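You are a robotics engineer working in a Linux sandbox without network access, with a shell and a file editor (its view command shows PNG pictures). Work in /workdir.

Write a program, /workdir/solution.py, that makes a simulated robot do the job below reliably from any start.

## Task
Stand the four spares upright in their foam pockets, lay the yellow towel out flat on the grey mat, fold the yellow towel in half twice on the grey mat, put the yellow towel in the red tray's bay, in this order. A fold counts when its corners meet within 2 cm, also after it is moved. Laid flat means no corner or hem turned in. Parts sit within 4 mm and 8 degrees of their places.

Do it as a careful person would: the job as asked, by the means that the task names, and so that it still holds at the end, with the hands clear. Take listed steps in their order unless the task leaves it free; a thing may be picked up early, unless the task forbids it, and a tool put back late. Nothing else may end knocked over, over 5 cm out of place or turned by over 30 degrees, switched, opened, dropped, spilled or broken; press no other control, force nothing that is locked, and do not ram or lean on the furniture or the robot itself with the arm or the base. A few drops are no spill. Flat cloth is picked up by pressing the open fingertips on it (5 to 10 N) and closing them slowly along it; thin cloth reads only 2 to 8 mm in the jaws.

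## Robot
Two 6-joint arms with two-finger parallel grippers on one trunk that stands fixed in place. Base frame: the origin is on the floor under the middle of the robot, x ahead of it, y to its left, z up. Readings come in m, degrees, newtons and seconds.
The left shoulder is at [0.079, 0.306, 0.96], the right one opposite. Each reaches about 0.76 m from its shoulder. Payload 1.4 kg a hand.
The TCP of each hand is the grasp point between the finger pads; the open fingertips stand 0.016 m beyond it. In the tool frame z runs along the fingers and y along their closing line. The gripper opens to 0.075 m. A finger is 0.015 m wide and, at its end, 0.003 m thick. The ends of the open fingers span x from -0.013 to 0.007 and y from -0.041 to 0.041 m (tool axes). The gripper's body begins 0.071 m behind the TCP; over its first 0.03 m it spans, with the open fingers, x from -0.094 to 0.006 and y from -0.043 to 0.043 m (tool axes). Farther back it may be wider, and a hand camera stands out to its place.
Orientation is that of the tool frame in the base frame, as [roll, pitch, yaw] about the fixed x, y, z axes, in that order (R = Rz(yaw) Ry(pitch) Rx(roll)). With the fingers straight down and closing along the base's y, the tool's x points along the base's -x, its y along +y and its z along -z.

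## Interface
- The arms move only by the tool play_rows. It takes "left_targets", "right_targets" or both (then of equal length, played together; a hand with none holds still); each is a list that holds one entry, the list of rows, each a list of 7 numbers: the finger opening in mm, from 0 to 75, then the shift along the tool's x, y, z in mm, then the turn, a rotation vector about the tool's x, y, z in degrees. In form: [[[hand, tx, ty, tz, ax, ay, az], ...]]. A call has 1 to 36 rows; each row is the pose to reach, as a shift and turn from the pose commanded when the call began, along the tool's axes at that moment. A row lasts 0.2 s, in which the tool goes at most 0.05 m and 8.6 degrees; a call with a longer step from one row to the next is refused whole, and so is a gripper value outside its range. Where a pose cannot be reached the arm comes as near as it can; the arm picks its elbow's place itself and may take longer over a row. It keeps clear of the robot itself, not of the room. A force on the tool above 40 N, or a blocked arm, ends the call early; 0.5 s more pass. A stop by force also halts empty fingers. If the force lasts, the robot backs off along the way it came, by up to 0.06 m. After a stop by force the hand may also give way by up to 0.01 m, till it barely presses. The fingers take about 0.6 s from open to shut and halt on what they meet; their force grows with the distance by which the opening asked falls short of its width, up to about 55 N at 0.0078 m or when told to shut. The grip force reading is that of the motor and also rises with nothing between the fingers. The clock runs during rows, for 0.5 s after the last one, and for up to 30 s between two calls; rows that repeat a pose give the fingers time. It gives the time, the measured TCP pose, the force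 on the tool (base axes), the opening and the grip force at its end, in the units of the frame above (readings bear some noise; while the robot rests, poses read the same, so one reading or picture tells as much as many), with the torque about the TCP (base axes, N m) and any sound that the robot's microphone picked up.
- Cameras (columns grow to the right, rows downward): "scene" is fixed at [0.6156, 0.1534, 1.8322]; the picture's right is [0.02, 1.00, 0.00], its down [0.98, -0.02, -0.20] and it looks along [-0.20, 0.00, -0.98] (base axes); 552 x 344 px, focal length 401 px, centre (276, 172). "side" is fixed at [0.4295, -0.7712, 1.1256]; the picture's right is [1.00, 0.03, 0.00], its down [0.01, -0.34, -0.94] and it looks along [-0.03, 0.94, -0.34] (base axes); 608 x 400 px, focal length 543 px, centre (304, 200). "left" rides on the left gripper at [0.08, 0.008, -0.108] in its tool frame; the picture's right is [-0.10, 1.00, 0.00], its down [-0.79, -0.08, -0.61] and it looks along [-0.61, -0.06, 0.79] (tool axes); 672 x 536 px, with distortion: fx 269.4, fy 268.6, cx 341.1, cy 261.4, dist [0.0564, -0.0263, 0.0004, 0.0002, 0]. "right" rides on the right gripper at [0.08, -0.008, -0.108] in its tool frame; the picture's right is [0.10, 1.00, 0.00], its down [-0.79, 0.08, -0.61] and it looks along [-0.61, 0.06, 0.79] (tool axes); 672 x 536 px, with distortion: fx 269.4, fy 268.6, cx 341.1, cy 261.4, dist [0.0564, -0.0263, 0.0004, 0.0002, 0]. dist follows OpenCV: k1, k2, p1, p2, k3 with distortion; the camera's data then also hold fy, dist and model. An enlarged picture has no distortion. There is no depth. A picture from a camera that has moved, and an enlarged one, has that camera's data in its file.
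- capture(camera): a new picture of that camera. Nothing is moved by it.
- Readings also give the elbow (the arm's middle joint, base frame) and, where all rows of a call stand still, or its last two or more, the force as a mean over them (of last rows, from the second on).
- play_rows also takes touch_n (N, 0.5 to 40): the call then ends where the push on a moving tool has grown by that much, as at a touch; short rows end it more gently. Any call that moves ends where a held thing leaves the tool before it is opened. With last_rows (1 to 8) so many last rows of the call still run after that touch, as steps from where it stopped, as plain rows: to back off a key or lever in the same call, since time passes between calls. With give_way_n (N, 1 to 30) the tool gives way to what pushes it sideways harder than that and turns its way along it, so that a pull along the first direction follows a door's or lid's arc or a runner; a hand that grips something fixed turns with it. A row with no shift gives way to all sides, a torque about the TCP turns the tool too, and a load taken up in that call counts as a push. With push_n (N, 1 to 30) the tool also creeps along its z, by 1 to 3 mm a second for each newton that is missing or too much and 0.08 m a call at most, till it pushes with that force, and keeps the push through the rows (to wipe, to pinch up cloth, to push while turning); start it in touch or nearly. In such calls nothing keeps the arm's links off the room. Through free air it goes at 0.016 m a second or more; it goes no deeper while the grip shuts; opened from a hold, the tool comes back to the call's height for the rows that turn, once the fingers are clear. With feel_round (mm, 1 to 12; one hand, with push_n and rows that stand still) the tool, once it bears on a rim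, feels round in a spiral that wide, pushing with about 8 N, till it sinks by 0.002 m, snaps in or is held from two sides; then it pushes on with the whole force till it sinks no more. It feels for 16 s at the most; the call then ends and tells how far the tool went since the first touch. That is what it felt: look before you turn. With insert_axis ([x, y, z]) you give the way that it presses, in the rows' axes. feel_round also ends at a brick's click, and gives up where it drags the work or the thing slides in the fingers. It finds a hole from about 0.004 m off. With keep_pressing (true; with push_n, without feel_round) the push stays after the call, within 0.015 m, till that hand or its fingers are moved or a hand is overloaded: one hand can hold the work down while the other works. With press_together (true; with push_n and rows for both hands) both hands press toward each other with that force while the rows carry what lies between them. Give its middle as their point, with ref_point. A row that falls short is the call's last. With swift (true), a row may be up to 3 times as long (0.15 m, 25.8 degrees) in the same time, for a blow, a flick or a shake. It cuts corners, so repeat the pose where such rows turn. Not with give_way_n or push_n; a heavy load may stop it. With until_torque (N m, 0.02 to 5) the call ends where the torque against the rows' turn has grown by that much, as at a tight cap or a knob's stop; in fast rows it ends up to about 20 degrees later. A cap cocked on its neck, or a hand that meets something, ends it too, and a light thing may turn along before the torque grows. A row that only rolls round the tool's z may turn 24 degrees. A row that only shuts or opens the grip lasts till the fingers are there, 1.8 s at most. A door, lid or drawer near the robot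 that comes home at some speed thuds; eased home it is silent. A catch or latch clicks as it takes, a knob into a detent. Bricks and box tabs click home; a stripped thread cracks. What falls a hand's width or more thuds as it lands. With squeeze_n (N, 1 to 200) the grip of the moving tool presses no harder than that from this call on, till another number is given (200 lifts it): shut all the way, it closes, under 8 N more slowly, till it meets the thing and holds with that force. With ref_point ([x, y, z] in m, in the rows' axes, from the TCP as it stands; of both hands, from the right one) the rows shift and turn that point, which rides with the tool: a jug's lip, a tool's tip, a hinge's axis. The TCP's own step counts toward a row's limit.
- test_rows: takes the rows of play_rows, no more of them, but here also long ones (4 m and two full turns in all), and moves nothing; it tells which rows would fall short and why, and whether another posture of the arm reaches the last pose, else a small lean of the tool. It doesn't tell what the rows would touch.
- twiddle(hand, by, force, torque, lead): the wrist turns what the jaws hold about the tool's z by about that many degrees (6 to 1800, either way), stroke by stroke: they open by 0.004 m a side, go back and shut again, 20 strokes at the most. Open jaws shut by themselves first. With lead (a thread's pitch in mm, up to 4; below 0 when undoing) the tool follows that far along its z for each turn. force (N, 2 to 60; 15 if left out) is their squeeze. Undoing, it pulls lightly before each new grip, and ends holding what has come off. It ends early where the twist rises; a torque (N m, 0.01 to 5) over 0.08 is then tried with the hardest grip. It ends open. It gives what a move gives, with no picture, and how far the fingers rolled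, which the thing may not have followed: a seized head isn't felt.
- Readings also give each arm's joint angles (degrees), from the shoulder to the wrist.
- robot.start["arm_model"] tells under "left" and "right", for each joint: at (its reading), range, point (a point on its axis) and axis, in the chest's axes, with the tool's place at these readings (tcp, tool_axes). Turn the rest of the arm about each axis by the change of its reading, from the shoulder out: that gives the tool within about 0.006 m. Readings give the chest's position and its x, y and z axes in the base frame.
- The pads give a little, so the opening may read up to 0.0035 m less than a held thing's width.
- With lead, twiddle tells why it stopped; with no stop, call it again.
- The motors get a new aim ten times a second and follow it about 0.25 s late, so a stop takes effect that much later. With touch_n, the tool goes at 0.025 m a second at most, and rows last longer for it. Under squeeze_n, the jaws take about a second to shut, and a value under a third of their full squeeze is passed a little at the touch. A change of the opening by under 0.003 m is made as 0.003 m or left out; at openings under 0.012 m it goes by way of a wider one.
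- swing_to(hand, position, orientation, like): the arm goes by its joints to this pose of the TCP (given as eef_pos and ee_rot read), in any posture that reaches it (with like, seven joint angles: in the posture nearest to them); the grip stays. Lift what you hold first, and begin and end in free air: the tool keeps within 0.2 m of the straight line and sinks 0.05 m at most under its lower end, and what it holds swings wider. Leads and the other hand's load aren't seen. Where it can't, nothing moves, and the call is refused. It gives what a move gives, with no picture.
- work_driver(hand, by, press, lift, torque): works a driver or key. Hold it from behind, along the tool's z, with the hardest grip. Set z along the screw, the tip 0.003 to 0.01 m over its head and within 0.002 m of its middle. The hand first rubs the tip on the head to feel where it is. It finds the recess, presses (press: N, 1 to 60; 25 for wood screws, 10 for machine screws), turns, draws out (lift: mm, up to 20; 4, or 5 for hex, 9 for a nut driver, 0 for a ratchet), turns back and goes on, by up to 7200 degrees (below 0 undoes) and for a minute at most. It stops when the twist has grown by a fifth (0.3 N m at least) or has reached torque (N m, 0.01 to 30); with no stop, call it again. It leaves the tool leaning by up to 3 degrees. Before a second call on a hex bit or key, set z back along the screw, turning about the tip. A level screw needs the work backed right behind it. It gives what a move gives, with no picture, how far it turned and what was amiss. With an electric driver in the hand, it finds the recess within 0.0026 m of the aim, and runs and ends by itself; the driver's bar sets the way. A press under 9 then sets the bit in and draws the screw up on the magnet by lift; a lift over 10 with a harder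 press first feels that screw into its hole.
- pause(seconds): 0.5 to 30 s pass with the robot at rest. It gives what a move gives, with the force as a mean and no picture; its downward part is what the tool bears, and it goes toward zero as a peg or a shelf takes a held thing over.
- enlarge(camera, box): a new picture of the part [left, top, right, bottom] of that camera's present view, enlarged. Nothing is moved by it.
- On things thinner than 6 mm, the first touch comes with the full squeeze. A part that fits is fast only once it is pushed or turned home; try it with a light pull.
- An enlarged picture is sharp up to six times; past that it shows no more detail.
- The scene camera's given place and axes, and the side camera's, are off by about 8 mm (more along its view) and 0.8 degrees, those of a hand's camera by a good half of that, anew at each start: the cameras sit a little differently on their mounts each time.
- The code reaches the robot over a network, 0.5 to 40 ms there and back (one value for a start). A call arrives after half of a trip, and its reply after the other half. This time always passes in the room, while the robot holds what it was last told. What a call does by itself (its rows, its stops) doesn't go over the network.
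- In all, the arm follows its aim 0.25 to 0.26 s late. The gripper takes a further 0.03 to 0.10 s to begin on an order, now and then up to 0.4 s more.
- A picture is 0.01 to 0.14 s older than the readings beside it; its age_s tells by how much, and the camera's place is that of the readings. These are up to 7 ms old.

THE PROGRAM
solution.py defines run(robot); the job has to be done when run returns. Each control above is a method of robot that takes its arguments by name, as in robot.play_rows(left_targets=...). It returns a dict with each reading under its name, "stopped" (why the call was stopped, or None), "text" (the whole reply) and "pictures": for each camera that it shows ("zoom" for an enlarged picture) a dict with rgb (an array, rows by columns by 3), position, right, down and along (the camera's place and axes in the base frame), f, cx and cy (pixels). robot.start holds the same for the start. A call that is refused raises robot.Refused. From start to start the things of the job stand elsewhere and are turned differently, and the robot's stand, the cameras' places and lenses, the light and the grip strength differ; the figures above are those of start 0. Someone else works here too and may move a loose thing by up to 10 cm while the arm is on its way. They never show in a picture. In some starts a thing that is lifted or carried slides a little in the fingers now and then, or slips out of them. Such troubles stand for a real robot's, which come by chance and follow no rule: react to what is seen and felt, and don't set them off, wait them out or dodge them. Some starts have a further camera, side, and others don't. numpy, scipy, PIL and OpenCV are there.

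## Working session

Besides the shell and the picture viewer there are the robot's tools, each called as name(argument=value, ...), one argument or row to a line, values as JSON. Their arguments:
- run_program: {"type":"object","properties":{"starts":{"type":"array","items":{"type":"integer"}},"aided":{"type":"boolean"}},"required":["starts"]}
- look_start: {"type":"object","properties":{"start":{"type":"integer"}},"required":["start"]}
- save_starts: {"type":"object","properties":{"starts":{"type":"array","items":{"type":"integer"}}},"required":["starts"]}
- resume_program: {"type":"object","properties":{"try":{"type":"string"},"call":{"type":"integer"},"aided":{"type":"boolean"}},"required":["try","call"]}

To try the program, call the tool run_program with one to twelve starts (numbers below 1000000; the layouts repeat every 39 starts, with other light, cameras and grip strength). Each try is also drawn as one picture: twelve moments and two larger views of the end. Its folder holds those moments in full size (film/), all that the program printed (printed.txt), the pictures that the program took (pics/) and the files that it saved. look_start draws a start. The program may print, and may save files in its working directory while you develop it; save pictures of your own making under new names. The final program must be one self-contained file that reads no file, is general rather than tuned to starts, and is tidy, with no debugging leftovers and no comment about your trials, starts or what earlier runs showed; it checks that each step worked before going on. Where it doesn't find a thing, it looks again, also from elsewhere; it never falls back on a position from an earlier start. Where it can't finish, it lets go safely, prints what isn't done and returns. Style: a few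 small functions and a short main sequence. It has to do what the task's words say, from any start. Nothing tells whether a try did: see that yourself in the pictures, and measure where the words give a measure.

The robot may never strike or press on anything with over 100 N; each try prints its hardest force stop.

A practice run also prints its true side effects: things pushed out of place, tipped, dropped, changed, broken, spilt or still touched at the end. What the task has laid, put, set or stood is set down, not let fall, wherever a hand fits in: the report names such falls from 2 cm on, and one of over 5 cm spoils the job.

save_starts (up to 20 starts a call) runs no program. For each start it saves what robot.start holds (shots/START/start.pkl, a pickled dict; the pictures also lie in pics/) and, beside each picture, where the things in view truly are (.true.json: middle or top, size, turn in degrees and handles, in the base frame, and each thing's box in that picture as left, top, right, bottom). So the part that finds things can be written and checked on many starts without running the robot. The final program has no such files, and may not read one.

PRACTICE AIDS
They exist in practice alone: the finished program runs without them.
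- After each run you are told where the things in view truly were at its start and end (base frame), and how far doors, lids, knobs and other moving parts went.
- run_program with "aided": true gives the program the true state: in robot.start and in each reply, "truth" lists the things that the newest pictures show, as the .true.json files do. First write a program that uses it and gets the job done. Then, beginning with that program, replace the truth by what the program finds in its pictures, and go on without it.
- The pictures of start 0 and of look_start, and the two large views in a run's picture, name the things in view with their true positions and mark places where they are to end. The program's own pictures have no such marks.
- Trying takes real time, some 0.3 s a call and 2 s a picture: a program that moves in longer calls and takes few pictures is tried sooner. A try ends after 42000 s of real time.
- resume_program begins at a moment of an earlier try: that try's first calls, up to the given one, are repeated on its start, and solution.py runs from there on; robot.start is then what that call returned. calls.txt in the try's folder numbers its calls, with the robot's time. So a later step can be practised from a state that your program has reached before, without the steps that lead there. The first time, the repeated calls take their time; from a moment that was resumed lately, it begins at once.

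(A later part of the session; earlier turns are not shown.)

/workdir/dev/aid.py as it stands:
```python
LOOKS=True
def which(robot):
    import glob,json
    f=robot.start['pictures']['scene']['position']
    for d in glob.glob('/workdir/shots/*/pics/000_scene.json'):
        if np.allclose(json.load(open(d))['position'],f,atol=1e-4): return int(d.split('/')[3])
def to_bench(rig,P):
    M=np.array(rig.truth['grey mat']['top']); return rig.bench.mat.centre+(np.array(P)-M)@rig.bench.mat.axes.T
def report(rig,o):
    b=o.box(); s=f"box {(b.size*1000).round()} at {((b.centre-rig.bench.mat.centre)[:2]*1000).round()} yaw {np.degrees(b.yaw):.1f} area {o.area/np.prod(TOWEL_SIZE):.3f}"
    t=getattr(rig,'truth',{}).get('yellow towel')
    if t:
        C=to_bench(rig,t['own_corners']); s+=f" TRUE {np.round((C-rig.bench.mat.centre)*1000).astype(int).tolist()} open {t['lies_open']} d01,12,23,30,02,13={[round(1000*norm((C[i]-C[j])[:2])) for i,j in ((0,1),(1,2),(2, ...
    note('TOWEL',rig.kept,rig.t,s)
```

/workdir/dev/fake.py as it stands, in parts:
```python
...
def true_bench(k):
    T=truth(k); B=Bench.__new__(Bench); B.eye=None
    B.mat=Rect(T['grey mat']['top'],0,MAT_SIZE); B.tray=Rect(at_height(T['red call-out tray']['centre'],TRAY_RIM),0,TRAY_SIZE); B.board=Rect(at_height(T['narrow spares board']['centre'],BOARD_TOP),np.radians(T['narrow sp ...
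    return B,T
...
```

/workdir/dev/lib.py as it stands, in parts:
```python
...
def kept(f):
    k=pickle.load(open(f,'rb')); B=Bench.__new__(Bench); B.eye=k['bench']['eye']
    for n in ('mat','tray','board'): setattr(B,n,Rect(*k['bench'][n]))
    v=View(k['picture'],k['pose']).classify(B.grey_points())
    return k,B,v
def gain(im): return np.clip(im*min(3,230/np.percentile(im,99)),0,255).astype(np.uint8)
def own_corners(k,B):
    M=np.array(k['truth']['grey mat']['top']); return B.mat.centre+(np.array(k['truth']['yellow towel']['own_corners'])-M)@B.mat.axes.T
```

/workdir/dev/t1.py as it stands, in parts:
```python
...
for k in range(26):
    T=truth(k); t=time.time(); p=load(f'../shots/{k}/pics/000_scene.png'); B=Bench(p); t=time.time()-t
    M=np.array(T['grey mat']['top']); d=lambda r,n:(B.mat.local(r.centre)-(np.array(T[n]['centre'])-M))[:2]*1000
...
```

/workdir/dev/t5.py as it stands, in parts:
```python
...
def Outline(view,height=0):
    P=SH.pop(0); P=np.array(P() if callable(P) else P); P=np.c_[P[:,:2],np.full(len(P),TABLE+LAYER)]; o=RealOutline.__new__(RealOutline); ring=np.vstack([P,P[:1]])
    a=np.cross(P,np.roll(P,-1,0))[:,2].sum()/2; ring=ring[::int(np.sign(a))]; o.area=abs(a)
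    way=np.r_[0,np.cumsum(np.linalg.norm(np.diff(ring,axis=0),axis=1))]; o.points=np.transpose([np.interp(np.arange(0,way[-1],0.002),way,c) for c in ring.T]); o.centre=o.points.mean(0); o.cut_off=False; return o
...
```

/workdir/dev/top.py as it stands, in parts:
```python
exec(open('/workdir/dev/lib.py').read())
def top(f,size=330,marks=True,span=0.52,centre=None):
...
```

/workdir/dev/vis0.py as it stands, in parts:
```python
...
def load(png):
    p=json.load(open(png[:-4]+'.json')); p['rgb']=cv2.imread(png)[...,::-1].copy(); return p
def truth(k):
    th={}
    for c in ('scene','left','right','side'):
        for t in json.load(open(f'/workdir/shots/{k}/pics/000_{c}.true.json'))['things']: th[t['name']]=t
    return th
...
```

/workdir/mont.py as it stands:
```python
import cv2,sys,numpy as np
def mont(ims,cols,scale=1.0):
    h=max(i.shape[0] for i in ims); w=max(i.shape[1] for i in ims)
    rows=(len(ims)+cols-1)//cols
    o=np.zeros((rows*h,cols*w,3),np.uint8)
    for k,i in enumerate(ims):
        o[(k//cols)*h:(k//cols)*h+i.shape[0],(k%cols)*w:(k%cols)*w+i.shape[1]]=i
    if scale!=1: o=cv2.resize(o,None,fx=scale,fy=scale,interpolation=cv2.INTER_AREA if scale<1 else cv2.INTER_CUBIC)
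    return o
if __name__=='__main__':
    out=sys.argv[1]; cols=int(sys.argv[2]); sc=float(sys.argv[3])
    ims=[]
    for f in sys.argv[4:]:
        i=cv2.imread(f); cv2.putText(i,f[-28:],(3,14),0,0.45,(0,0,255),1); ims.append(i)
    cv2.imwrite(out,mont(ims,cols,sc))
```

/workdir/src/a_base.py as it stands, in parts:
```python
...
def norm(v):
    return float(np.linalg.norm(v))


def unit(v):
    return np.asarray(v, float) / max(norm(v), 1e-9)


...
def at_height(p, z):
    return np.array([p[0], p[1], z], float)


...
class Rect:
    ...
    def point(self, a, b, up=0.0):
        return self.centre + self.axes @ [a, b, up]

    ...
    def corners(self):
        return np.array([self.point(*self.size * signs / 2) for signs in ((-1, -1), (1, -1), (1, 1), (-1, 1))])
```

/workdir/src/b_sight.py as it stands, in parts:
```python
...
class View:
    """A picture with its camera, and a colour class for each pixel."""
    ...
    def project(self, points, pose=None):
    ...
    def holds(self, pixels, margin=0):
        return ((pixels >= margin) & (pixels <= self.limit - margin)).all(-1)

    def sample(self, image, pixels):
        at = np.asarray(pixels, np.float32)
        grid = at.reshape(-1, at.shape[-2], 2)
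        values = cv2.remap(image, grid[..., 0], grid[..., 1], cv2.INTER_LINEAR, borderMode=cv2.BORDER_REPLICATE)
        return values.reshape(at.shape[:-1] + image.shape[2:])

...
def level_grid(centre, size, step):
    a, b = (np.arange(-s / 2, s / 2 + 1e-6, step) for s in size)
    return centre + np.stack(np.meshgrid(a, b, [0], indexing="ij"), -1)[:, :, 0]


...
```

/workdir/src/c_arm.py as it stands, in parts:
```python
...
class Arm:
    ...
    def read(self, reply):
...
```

View /workdir/v/a.png

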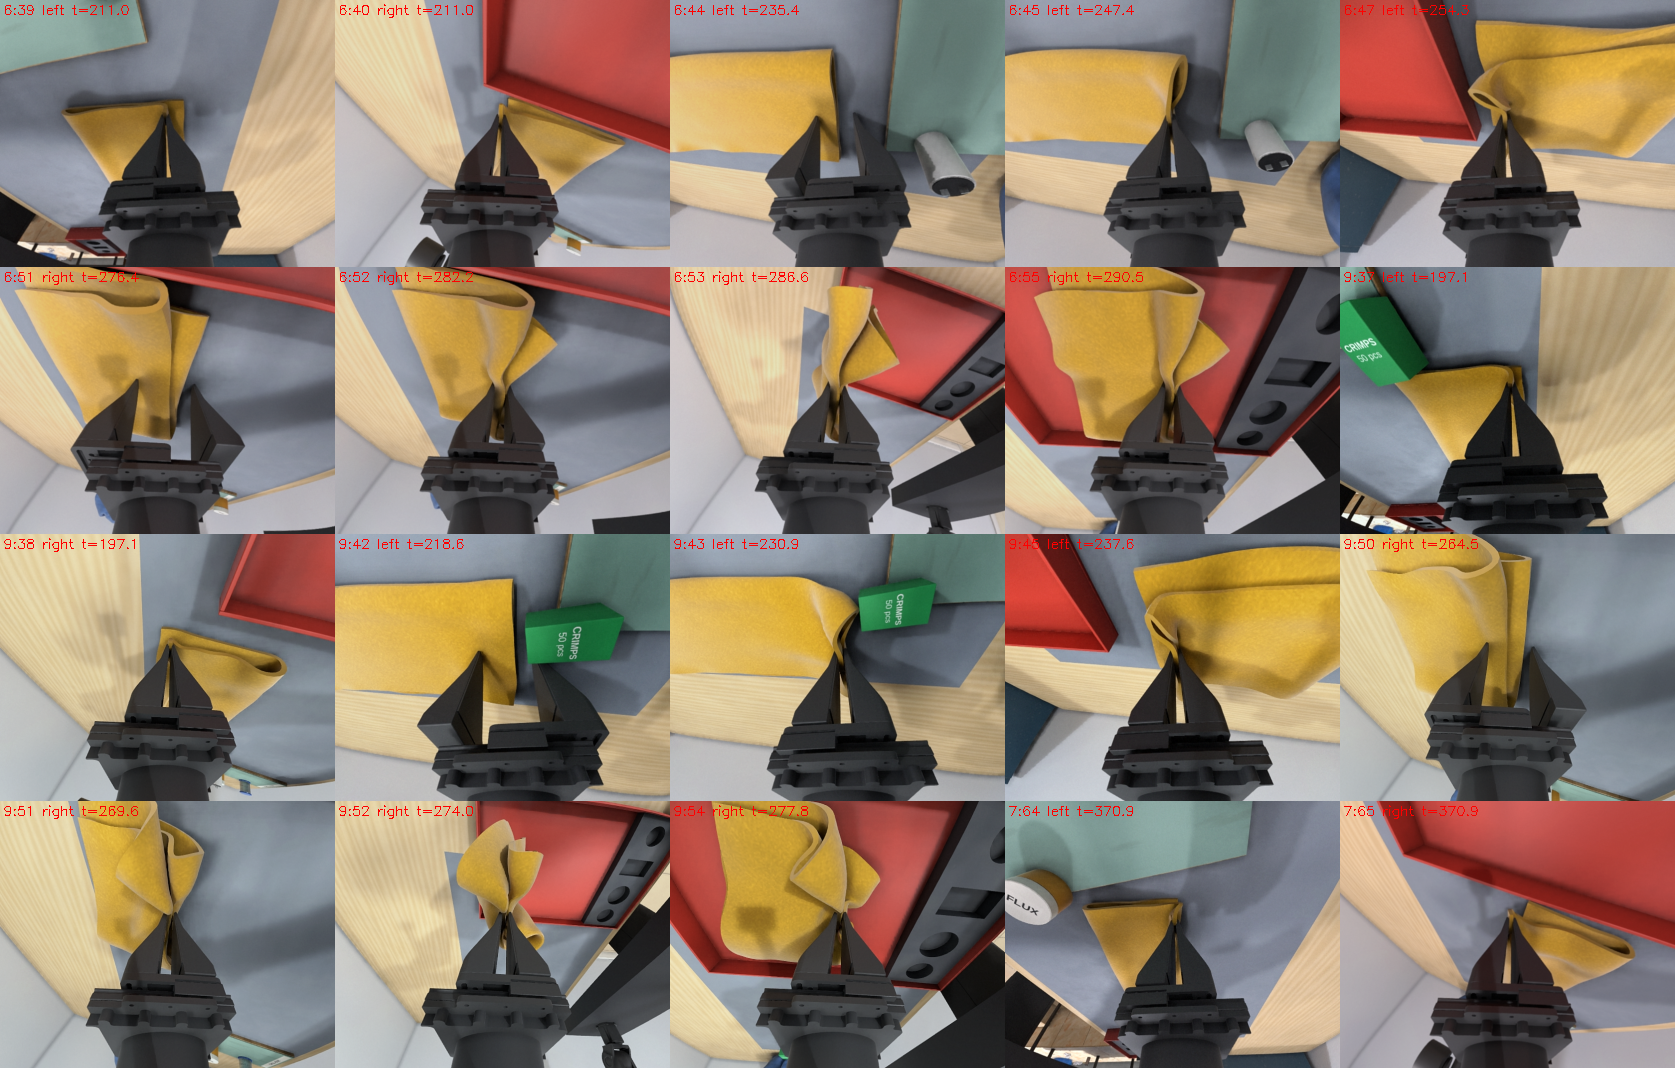

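```bash
cd /workdir; cat > dev/t6.py <<'E'
exec(open('/workdir/dev/lib.py').read())
ims=[]
for k in range(26):
    p=load(f'shots/{k}/pics/000_scene.png'); v=View(p); g=level_grid(np.array([0.45,0.05,TABLE+0.05]),(1.0,1.9),0.0068)
    px=v.project(g); im=gain(v.sample(v.rgb,px)[...,::-1]).copy(); im[~v.holds(px)]=0
    for y in (-0.5,0,0.5): cv2.circle(im,(int((y+0.9)/0.0068),int((0.45+0.05)/0.0068)),2,(255,0,255),-1)
    cv2.putText(im,str(k),(3,14),0,0.5,(0,255,255),2); ims.append(im)
cv2.imwrite('v/a.png',mont(ims,6))
for k in range(26):
    T=truth(k); M=np.array(T['grey mat']['top'])
    print(k,M[:2],[(n,t.get('centre',t.get('top')),t.get('size')) for n,t in T.items() if not any(w in n for w in ('reel','jar','crimp','capac','towel','mat','tray','spares board','shirt'))])
E
python dev/t6.py | grep -v '\[\]' | cut -c1-600
```

```text
(no output)
```

View /workdir/v/a.png

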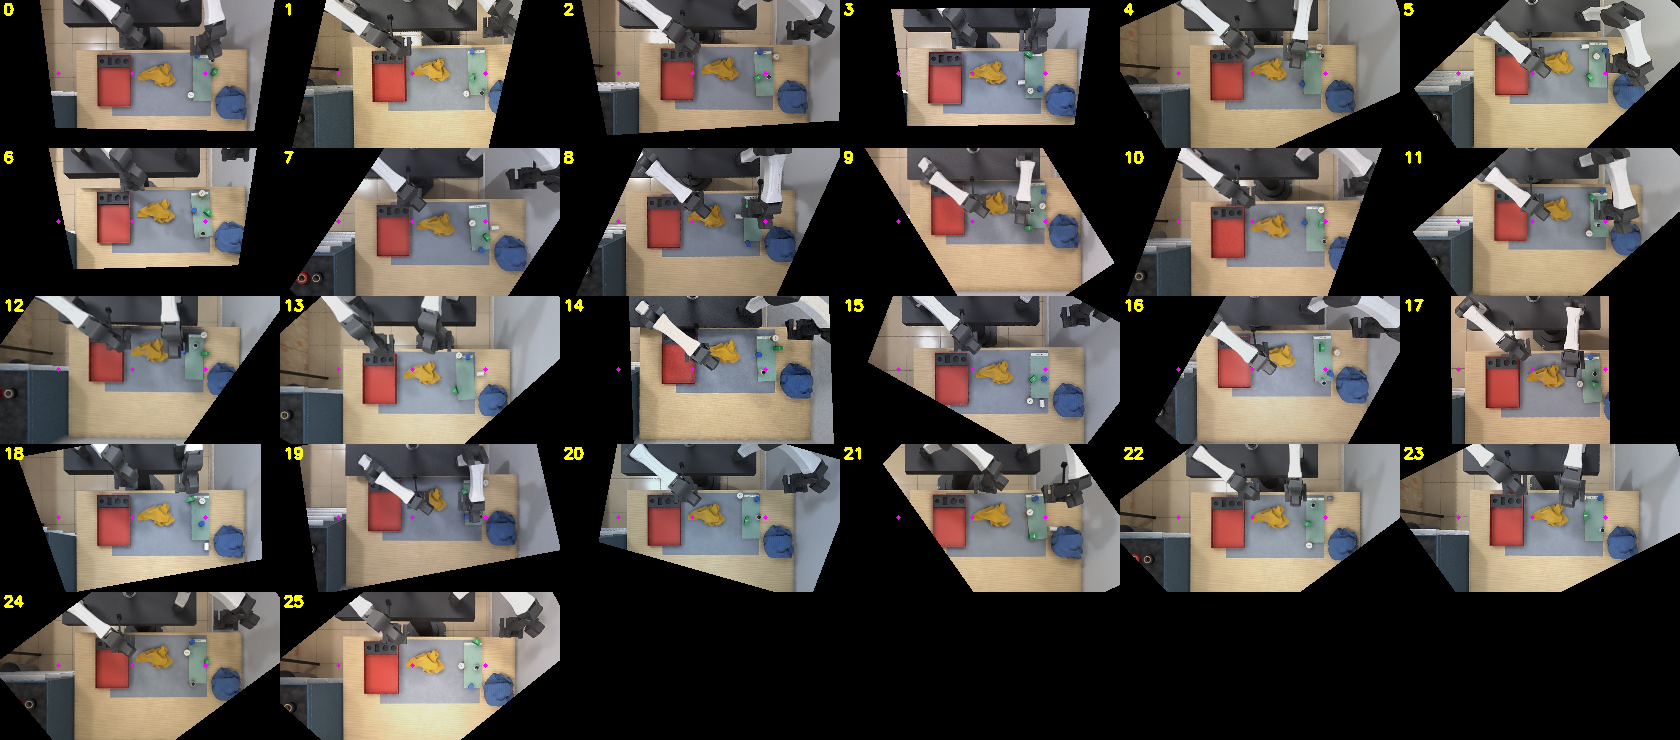

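```bash
cd /workdir; cat > dev/an5.py <<'E'
import re,glob,sys,numpy as np
rows=[]
for f in sorted(glob.glob(f'runs/{sys.argv[1]}_start*/log.txt')):
    last={}
    for l in open(f):
        m=re.match(r'\s+t=([\d.]+) (\w+) p=\[(.*?)\] e=\[(.*?)\].*tilt=(\d+) F=\[(.*?)\] w=([\d.]+) g=([\d.]+)',l)
        if not m: continue
        h=m[2]; p,e,F=(np.array(m[i].split(),float) for i in (3,4,6)); w=float(m[7])
        if h in last and last[h][0]>0.02 and w<0.02 and p[2]<0.76: rows.append((f.split('start')[1][:-8],h[0],last[h][1][2],last[h][2][2],e[2],F[2],int(m[5]),w*1000))
        last[h]=(w,e,F)
a=np.array([r[2:] for r in rows]); print(len(a),'ez0 F0 ez F tilt w'); print(np.percentile(a,[0,10,50,90,100],axis=0).round(1))
for s in sorted({r[:2] for r in rows}):
    b=np.array([r[2:] for r in rows if r[:2]==s]); print(s,len(b),b.mean(0).round(1),b[:,2].std().round(1),b[:,-1].round(1).tolist())
E
python dev/an5.py 012
cat > dev/t7.py <<'E'
exec(open('/workdir/dev/lib.py').read())
def exposure(view,corner,edge):
    best=0
    t=np.arange(0.02,0.2,0.002); side=np.cross(Z,edge)
    grid=corner.point+t[:,None,None]*edge+np.arange(-0.022,0.0221,0.001)[None,:,None]*side
    tone=view.sample(view.tone,view.project(grid)); s=tone[...,2]+0.3*tone[...,1]
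    s=ndimage.gaussian_filter(s,(2.5,0.5)); ev=np.abs(s-ndimage.median_filter(s,(1,13)))
    ev=np.maximum(ev,np.abs(np.gradient(s,axis=1))*2); ev=np.minimum(ev/0.07,1)
    # best smooth path
    c=ev[0]-0.3*np.abs(np.arange(-22,23))
    for i in range(1,len(t)):
        c=ev[i]+(np.maximum(c,ndimage.maximum_filter1d(c,3)-0.3) if i%2==0 else c)
    return c.max()/len(t)
ims=[]
for spec in "17:13,27,42,51,60,74,89 19:13,21,29,43,57,71 2:27,35,43,55,63,77 16:14,23 7:14,22 6:15 9:13".split():
    d,ids=spec.split(':')
    for i in ids.split(','):
        k,B,v=kept(f'runs/012_start{d}/v{int(i):03d}_zoom.pkl'); o=Outline(v); R=k['arms']['right']['pose'][0]; L=o.points[o.points[:,1].argmax()]
        c=B.mat.centre.copy(); c[0]=max(0.32,c[0]-0.205)+0.11; size=280; span=0.52
        g=level_grid(at_height(c,TABLE+0.004),(span*0.72,span),span/size)[:200,:size]; im=gain(v.sample(v.rgb,v.project(g))[...,::-1]).copy()
        px=lambda p:(int((p[1]-g[0,0,1])/span*size),int((p[0]-g[0,0,0])/span*size))
        for cn in o.corners():
            for name,H in (('R',R),('L',L)):
                line=at_height(H-cn.point,0); e=max(cn.edges,key=lambda e:e@line)
                if cn.flaw<3 and 0.27<norm(line)<0.41 and e@unit(line)>0.9 and cn.point[0]<H[0]-0.08:
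                    x=exposure(v,cn,e); cv2.line(im,px(cn.point),px(cn.point+0.03*e),(0,0,255),2); cv2.putText(im,f'{x:.2f} {norm(line)*100:.0f}',(px(cn.point)[0]-(60 if name=='L' else -3),px(cn.point)[1]+(-3 if norm(line)>0.31 else 15)),0,0.45,(255,255,255),1)
        cv2.putText(im,f'{d}:{i}',(3,195),0,0.45,(255,255,255),1); ims.append(im)
cv2.imwrite('v/a.png',mont(ims,6))
E
python dev/t7.py
```

```text
96 ez0 F0 ez F tilt w
[[-5.6  0.5 -6.7  0.2  4.   0. ]
 [-1.6  1.4 -1.9  4.6  6.   2.4]
 [ 1.   3.2  0.6  9.6  7.   4.3]
 [ 4.4  7.2  4.  13.8 25.   6.9]
 [15.3 14.4  8.4 24.8 41.  13.2]]
('14', 'l') 3 [ 6.1  3.1  3.8  7.8 14.7  4.2] 3.3 [2.6, 4.8, 5.2]
('16', 'l') 6 [-0.8  3.2  0.   9.5  7.   5.6] 1.0 [6.7, 2.6, 8.1, 4.1, 7.8, 4.4]
('16', 'r') 3 [-2.8  1.7 -3.7  3.6 17.3  2.5] 2.6 [5.2, 2.2, 0.0]
('17', 'l') 13 [-0.6  1.8 -2.5  6.   7.6  3.4] 0.9 [4.3, 4.1, 3.5, 3.9, 4.3, 2.2, 4.6, 2.2, 2.5, 2.4, 4.2, 2.4, 3.9]
('17', 'r') 6 [-0.6  2.9 -0.4  7.3 11.   4.3] 1.1 [3.8, 4.3, 7.3, 3.9, 2.4, 4.1]
('19', 'l') 11 [ 1.3  4.3  1.  10.6 11.   4.7] 0.8 [6.4, 4.8, 4.8, 4.0, 5.0, 5.2, 2.4, 6.6, 4.0, 4.4, 4.2]
('19', 'r') 6 [ 4.1  4.5  3.1 12.  17.   3.9] 2.5 [5.4, 2.4, 4.2, 3.0, 4.0, 4.4]
('2', 'l') 13 [0.3 4.4 0.3 9.8 8.5 3.7] 0.8 [5.0, 3.6, 4.7, 2.5, 4.3, 3.2, 4.3, 3.6, 2.5, 3.2, 2.9, 4.3, 4.0]
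('2', 'r') 4 [ 2.6  2.   0.1  8.  31.2  5.8] 1.6 [4.0, 8.6, 5.4, 5.4]
('6', 'l') 5 [ 2.   5.7  2.9 13.9  8.   5.9] 0.7 [5.4, 3.6, 6.0, 6.3, 8.4]
('6', 'r') 4 [ 1.5  4.4  1.5  8.8 14.8  6.8] 0.7 [2.7, 6.3, 4.8, 13.2]
('7', 'l') 8 [ 4.7  9.1  4.3 17.8  7.1  5.4] 1.0 [4.1, 2.7, 5.4, 5.1, 4.8, 4.8, 7.1, 8.8]
('7', 'r') 5 [ 0.4  2.1  0.   7.9 13.6  3.9] 2.2 [5.1, 2.4, 4.8, 2.4, 4.8]
('9', 'l') 5 [-0.8  2.8  0.2  7.8  7.   4.2] 2.3 [3.8, 3.5, 3.2, 2.6, 7.7]
('9', 'r') 4 [ 3.9  5.5  4.4 13.  13.8  5.6] 3.1 [2.6, 6.7, 5.1, 8.0]
```

View /workdir/v/a.png

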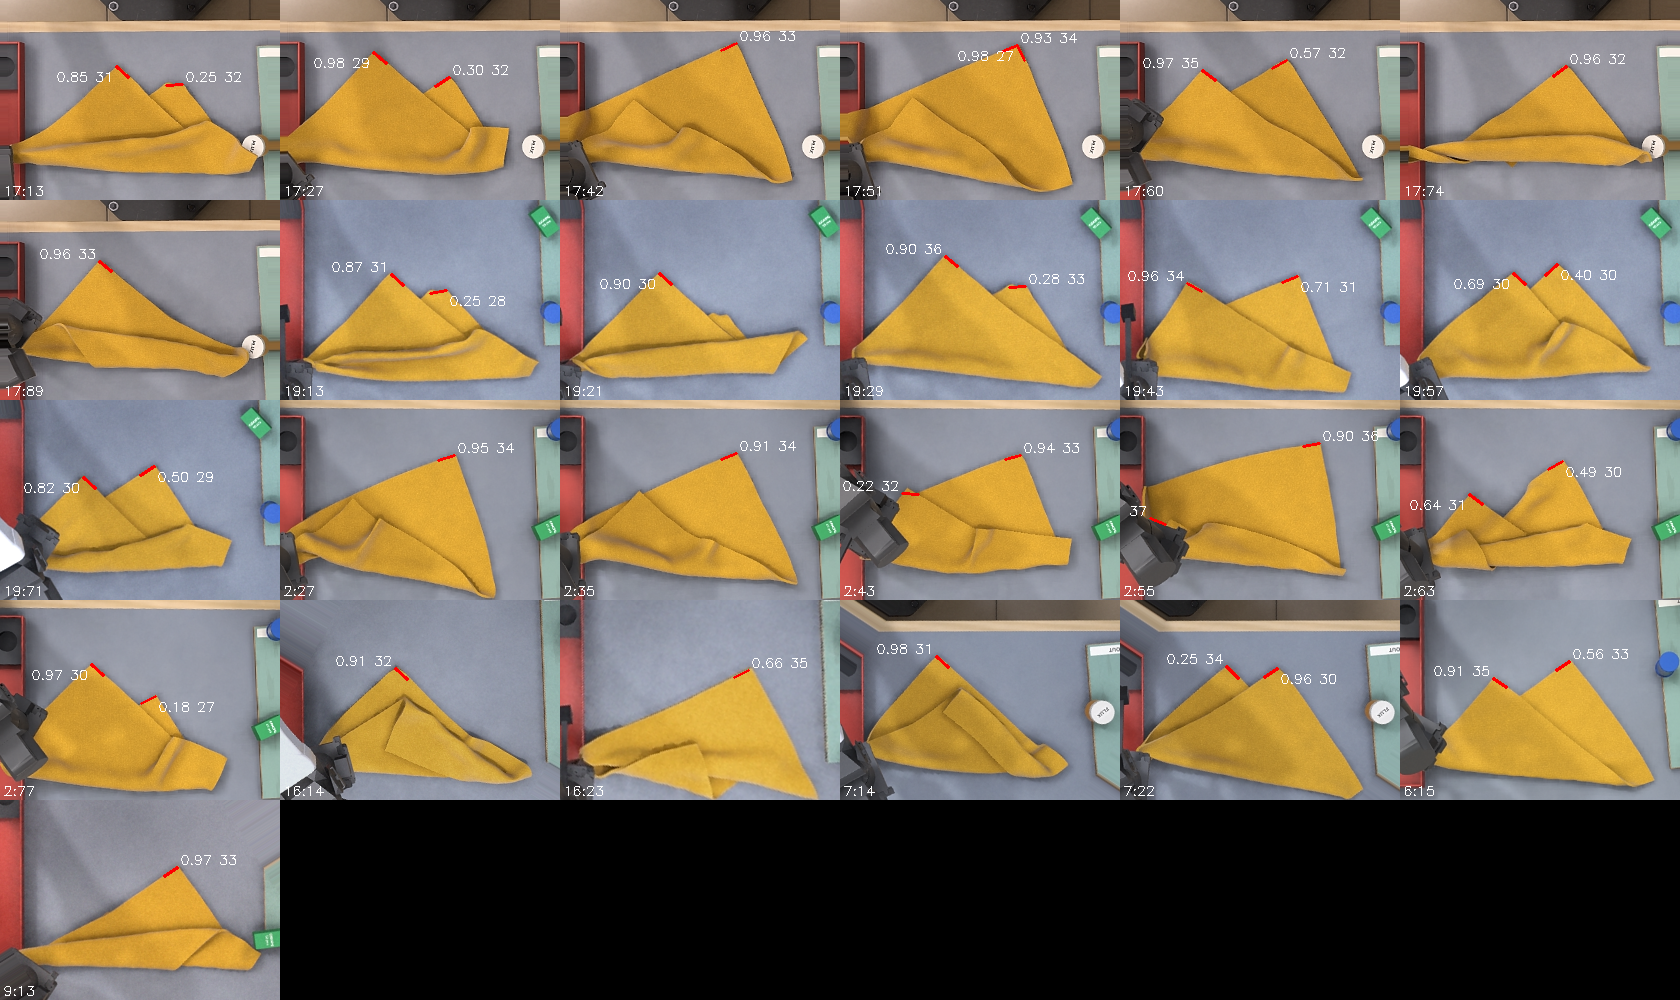

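```bash
cd /workdir; ls; wc -l src/*.py dev/*.py; cat solution.py
```

```text
dev
mont.py
pics
runs
shots
solution.py
src
start0
v
   90 src/a_base.py
  195 src/b_sight.py
  307 src/c_arm.py
   35 src/d_room.py
   54 src/f_outline.py
  142 src/g_cloth.py
  205 src/h_towel.py
   14 dev/aid.py
   13 dev/an1.py
   24 dev/an2.py
   29 dev/an3.py
   49 dev/an4.py
   13 dev/an5.py
   41 dev/fake.py
   31 dev/kin.py
   24 dev/lib.py
  221 dev/mot.py
   89 dev/old_towel.py
   19 dev/show.py
    6 dev/t1.py
    7 dev/t2.py
    6 dev/t3.py
   18 dev/t4.py
   27 dev/t5.py
   11 dev/t6.py
   28 dev/t7.py
   20 dev/top.py
   94 dev/vis0.py
 1812 total
import glob
for _f in sorted(glob.glob('/workdir/src/[a-z]_*.py'))+['/workdir/dev/aid.py']: exec(compile(open(_f).read(),_f,'exec'))
def run(robot):
    global FOLD_AT,FOLD_TAB,STOW_TAB
    k=which(robot); rig=Rig(robot); rig.park()
    FOLD_AT,FOLD_TAB,STOW_TAB=0.0,(0.028,0.04)[k%2],(0.036,0.05)[k//2%2]
    rig.bench=B=Bench(rig.call('capture',camera='scene')['pictures']['scene']); M=B.mat.centre
    for a,b in (((-0.1,0.1,0.2),(-0.1,-0.22,0.2)),((-0.05,0.12,0.12),(-0.08,-0.18,0.12))):
        rig.travel({'left':(M+a,hand_down(heading(1.3))),'right':(M+b,hand_down(heading(1.9)))}); rig.look('left'); rig.look('right')
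    try:
        o=spread_towel(rig); o=fold_away(rig,o); o=fold_across(rig,o); stow(rig,o)
    except Trouble as e: note('END',e)
```

```bash
cd /workdir; cat src/a_base.py src/b_sight.py
```

```text
"""Stands four spares in their foam pockets, then spreads, folds and stows the yellow towel."""
import cv2
import numpy as np
from scipy import ndimage
from scipy.spatial.transform import Rotation
import pickle, time  #dbg
LOG = []  #dbg
def note(*words):  #dbg
    if not LOG: LOG.append(open('log.txt', 'a', buffering=1)); np.set_printoptions(precision=4, suppress=True, linewidth=220)  #dbg
    print(*words, file=LOG[0])  #dbg

HANDS = ("left", "right")
SIDE, OTHER = {"left": 1, "right": -1}, {"left": "right", "right": "left"}
X, Y, Z = np.eye(3)

# Sizes in metres.
TABLE = 0.735
MAT_SIZE = (0.45, 0.70)
TRAY_SIZE, TRAY_RIM = (0.36, 0.23), TABLE + 0.030
BAY_SIZE, BAY_SHIFT, BAY_FLOOR = (0.266, 0.22), 0.042, TABLE + 0.004
BOARD_SIZE, BOARD_TOP = (0.32, 0.13), TABLE + 0.009
ROBOT_DECK, TRAVEL = 0.90, TABLE + 0.11
FINGERTIP = 0.016


class Trouble(Exception):
    """A step could not be done."""


# ---------------------------------------------------------------- geometry

def norm(v):
    return float(np.linalg.norm(v))


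def unit(v):
    return np.asarray(v, float) / max(norm(v), 1e-9)


def turn(vector):
    return cv2.Rodrigues(np.asarray(vector, float))[0]


def angle_of(R):
    return Rotation.from_matrix(R).as_rotvec()


def heading(yaw):
    return np.array([np.cos(yaw), np.sin(yaw), 0.0])


def bearing(v):
    return float(np.arctan2(v[1], v[0]))


def at_height(p, z):
    return np.array([p[0], p[1], z], float)


def shifted(pose, change, pivot):
    """A pose moved by change[:3] and turned about the pivot by change[3:]."""
    Q = turn(change[3:])
    return pivot + change[:3] + Q @ (pose[0] - pivot), Q @ pose[1]


def hand_down(closing, pitch=0.0):
    """The tool with its fingers down and closing along a level line, pitched about that line."""
    y = unit(at_height(closing, 0))
    return turn(-y * pitch) @ np.c_[np.cross(y, -Z), y, -Z]


class Rect:
    """A level rectangle; its first axis points along yaw."""

    def __init__(self, centre, yaw, size):
        self.centre, self.yaw, self.size = np.array(centre, float), yaw, np.array(size, float)
        self.axes = turn(Z * yaw)

    def point(self, a, b, up=0.0):
        return self.centre + self.axes @ [a, b, up]

    def local(self, points):
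        return (np.asarray(points) - self.centre) @ self.axes

    def outside(self, points):
        """How far points lie beyond the outline; negative inside."""
        return (np.abs(self.local(points)[..., :2]) - self.size / 2).max(-1)

    def corners(self):
        return np.array([self.point(*self.size * signs / 2) for signs in ((-1, -1), (1, -1), (1, 1), (-1, 1))])


# ---------------------------------------------------------------- pictures

GREY, DARK, WHITE, WOOD, RED, PALE, YELLOW, GREEN, BLUE, UNSEEN = (1 << i for i in range(10))


class View:
    """A picture with its camera, and a colour class for each pixel."""

    def __init__(self, picture, pose=None):
        self.rgb = picture["rgb"].astype(np.float32)
        self.pose = pose or self.stated_pose(picture)
        self.focal = np.array([picture["f"], picture.get("fy", picture["f"])])
        self.middle = np.array([picture["cx"], picture["cy"]]) - 0.5
        self.dist = np.array(picture.get("dist", np.zeros(5)), float)
        self.limit = np.array(self.rgb.shape[1::-1]) - 1

    @staticmethod
    def stated_pose(picture):
        u, _, v = np.linalg.svd(np.c_[picture["right"], picture["down"], picture["along"]])
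        return np.array(picture["position"], float), u @ v

    def project(self, points, pose=None):
        eye, R = pose or self.pose
        P = (np.asarray(points, float) - eye) @ R
        flat = np.clip(P[..., :2] / np.maximum(P[..., 2:], 1e-6), -3, 3)
        x, y = flat[..., 0], flat[..., 1]
        r = np.minimum(x * x + y * y, 2.8)
        k1, k2, p1, p2, _ = self.dist
        g = 1 + k1 * r + k2 * r * r
        bent = [x * g + 2 * p1 * x * y + p2 * (r + 2 * x * x), y * g + p1 * (r + 2 * y * y) + 2 * p2 * x * y]
        return np.stack(bent, -1) * self.focal + self.middle

    def rays(self, pixels):
        K = np.array([[self.focal[0], 0, self.middle[0]], [0, self.focal[1], self.middle[1]], [0, 0, 1]])
        flat = cv2.undistortPoints(np.asarray(pixels, float).reshape(-1, 1, 2), K, self.dist).reshape(-1, 2)
        return np.c_[flat, np.ones(len(flat))] @ self.pose[1].T

    def on_level(self, pixels, z):
        rays = self.rays(pixels)
        return self.pose[0] + rays * ((z - self.pose[0][2]) / rays[:, 2])[:, None]

    def holds(self, pixels, margin=0):
        return ((pixels >= margin) & (pixels <= self.limit - margin)).all(-1)

    def sample(self, image, pixels):
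        at = np.asarray(pixels, np.float32)
        grid = at.reshape(-1, at.shape[-2], 2)
        values = cv2.remap(image, grid[..., 0], grid[..., 1], cv2.INTER_LINEAR, borderMode=cv2.BORDER_REPLICATE)
        return values.reshape(at.shape[:-1] + image.shape[2:])

    def classes_at(self, pixels):
        i = np.clip(np.rint(pixels), 0, self.limit).astype(int)
        return np.where(self.holds(pixels), self.classes[i[..., 1], i[..., 0]], UNSEEN)

    def classify(self, grey_points):
        """Sorts the pixels by their colour relative to that of the mat, which is sought at grey_points."""
        light = np.log(cv2.GaussianBlur(self.rgb, (0, 0), 0.8) + 4)
        tone = np.dstack([light[..., 0] - light[..., 1], light[..., 2] - light[..., 1], light[..., 1]])
        pixels = self.project(grey_points)
        seen = self.sample(tone, pixels)[self.holds(pixels)]
        seen = seen[(np.abs(seen[:, 0] + 0.06) < 0.15) & (seen[:, 1] > -0.08) & (seen[:, 1] < 0.4)]
        grey = [-0.05, 0.08, 4.9]
        if len(seen) > 10:
            grey = np.median(seen[seen[:, 2] > np.percentile(seen[:, 2], 90) - 0.45], 0)
        self.tone = tone - np.float32(grey)
        red, blue, bright = self.tone.transpose(2, 0, 1)
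        rules = {RED: (red > 0.5) & (blue > -0.6), YELLOW: (blue < -0.6) & (red > 0.05),
                 GREEN: (red < -0.4) & (blue < -0.15), BLUE: (blue > 0.18) & (red < -0.13),
                 PALE: (red < -0.07) & (blue < -0.05), WOOD: (blue < -0.15) & (red > 0.04),
                 DARK: bright < -0.6, WHITE: bright > 0.25}
        self.classes = np.select(list(rules.values()), list(rules), GREY).astype(np.int16)
        return self

    def edge_offsets(self, pixels, normals, inner, outer, reach):
        """How far along each normal the picture changes from the inner colours to the outer ones."""
        steps = np.arange(-reach - 4, reach + 5)
        probes = pixels[:, None] + steps[None, :, None] * normals[:, None]
        classes, colours = self.classes_at(probes), self.sample(self.rgb, probes)
        before, after = classes & inner[:, None] > 0, classes & outer[:, None] > 0
        slope = np.zeros(classes.shape)
        slope[:, 1:-1] = np.linalg.norm(colours[:, 2:] - colours[:, :-2], axis=2)
        score = slope / (1 + (steps / (0.7 * reach + 1)) ** 2)
        score[:, 4:-4] *= before[:, 1:-7] & before[:, 2:-6] & after[:, 6:-2] & after[:, 7:-1]
        rows, peak = np.arange(len(pixels)), score[:, 4:-4].argmax(1) + 4
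        a, b, c = (slope[rows, peak + k] for k in (-1, 0, 1))
        return steps[peak] + np.clip(0.5 * (a - c) / np.minimum(a - 2 * b + c, -1e-3), -1, 1), score[rows, peak] > 3


def level_grid(centre, size, step):
    a, b = (np.arange(-s / 2, s / 2 + 1e-6, step) for s in size)
    return centre + np.stack(np.meshgrid(a, b, [0], indexing="ij"), -1)[:, :, 0]


def outline(rect, inner, outer, eye=None, step=0.008):
    """Edge samples of a rectangle: rows of point, direction, inner and outer colours.

    With an eye, the sides that face it are taken at their foot."""
    rows, corners = [], rect.corners()
    for a, b in zip(corners, np.roll(corners, -1, 0)):
        points = np.linspace(a, b, max(5, round(norm(b - a) / step + 0.1)))[1:-1]
        if eye is not None and (eye - a) @ np.cross(b - a, Z) > 0:
            points[:, 2] = TABLE
        rows.append(np.c_[points, np.tile([*unit(b - a), inner, outer], (len(points), 1))])
    return np.vstack(rows)


def fit_edges(views, model, prior, reaches):
    """Finds the parameters with which model(view, parameters), a camera pose and edge samples, fits the views.

    Returns them with their covariance and the number of samples that agree."""
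    x, stiffness = np.zeros(len(prior)), np.linalg.inv(prior)
    for reach in reaches:
        misfit, slopes = [], []
        for view in views:
            pose, edges = model(view, x)
            pixels = view.project(edges[:, :3], pose)
            along = view.project(edges[:, :3] + 1e-3 * edges[:, 3:6], pose) - pixels
            normals = along[:, ::-1] * [-1, 1] / np.linalg.norm(along, axis=1, keepdims=True).clip(1e-9)
            offsets, found = view.edge_offsets(pixels, normals, *edges[:, 6:].T.astype(int), reach)
            nudged = (model(view, x + d) for d in np.eye(len(x)) * 1e-6)
            moves = [((view.project(e[:, :3], p) - pixels) * normals).sum(1) / 1e-6 for p, e in nudged]
            misfit.append(-offsets[found])
            slopes.append(np.transpose(moves)[found])
        misfit, J, step = np.concatenate(misfit), np.vstack(slopes), np.zeros(len(x))
        for share in (0.5, 0.35, 0.25, 0.18, 0.18):
            error, scale = misfit + J @ step, max(0.6, reach * share)
            weight = 1 / (2 * scale * (1 + (error / scale) ** 2)) ** 2
            H = J.T @ (J * weight[:, None]) + stiffness
            step -= np.linalg.solve(H, J.T @ (weight * error) + stiffness @ (x + step))
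        x = x + step
    return x, np.linalg.inv(H), int((np.abs(misfit + J @ step) < 1.2).sum())


def spread(*sigmas):
    return np.diag(np.hstack(sigmas).astype(float) ** 2)


def find_rect(view, size, z, own, around):
    """The rectangle of this size, in front of the robot, that best holds its own colours within the others."""
    step, rim = 0.005, 7
    centre = np.array([0.45, 0.1, z])
    cells = np.rint(np.array(size) / step).astype(int)
    best = -np.inf, None
    for yaw in np.radians(np.arange(-87, 91, 3)):
        grid = centre + level_grid(np.zeros(3), (1.4, 1.4), step) @ turn(Z * yaw).T
        classes = view.classes_at(view.project(grid))
        score = ((classes & own > 0).astype(np.float32) - (classes & around > 0)) * (grid[..., 0] > 0.17)
        inside, ringed = (cv2.boxFilter(score, -1, tuple((cells + k)[::-1].tolist()), normalize=False,
                                        borderType=cv2.BORDER_CONSTANT) for k in (0, 2 * rim))
        total = inside - (ringed - inside).clip(0) - 0.7 * (ringed - inside).clip(max=0)
        peak = np.unravel_index(total.argmax(), total.shape)
        if total[peak] > best[0]:
            best = total[peak], Rect(grid[peak], yaw, size)
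    return best[1]


class Bench:
    """Where the mat, the tray and the board lie, and where the scene camera truly is."""

    def __init__(self, picture):
        view = View(picture).classify(level_grid([0.45, 0.1, TABLE], (0.4, 0.6), 0.02).reshape(-1, 3))
        self.mat = find_rect(view, MAT_SIZE, TABLE, GREY | WHITE, WOOD)
        view.classify(self.grey_points())
        self.tray = find_rect(view, TRAY_SIZE, TRAY_RIM, RED, GREY | WOOD)
        self.board = find_rect(view, BOARD_SIZE, BOARD_TOP, PALE, GREY | WOOD)
        self.eye = view.pose
        self.refine([view], (12, 8, 5, 3, 3), camera=1.0)

    @property
    def bay(self):
        return Rect(at_height(self.tray.point(BAY_SHIFT, 0), BAY_FLOOR), self.tray.yaw, BAY_SIZE)

    def grey_points(self):
        return level_grid(self.mat.centre, (0.42, 0.42), 0.016).reshape(-1, 3)

    def edges(self, eye, rects=None):
        mat, tray, board = rects or (self.mat, self.tray, self.board)
        return np.vstack([outline(mat, GREY | DARK, WOOD), outline(tray, RED, GREY | WOOD | DARK, eye),
                          outline(board, PALE, GREY | WOOD | DARK)])

    def refine(self, views, reaches, camera):
        def guess(x):
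            rects = [Rect(r.centre + [a, b, 0], r.yaw + c, r.size)
                     for r, (a, b, c) in zip((self.mat, self.tray, self.board), x[6:].reshape(3, 3))]
            return shifted(self.eye, x[:6], self.eye[0]), rects

        def model(view, x):
            pose, rects = guess(x)
            return pose, self.edges(self.eye[0], rects)

        prior = spread([0.01 * camera] * 3, [0.014 * camera] * 3, [0.02, 0.02, 0.05] * 3)
        x, _, self.support = fit_edges(views, model, prior, reaches)
        self.eye, (self.mat, self.tray, self.board) = guess(x)
```

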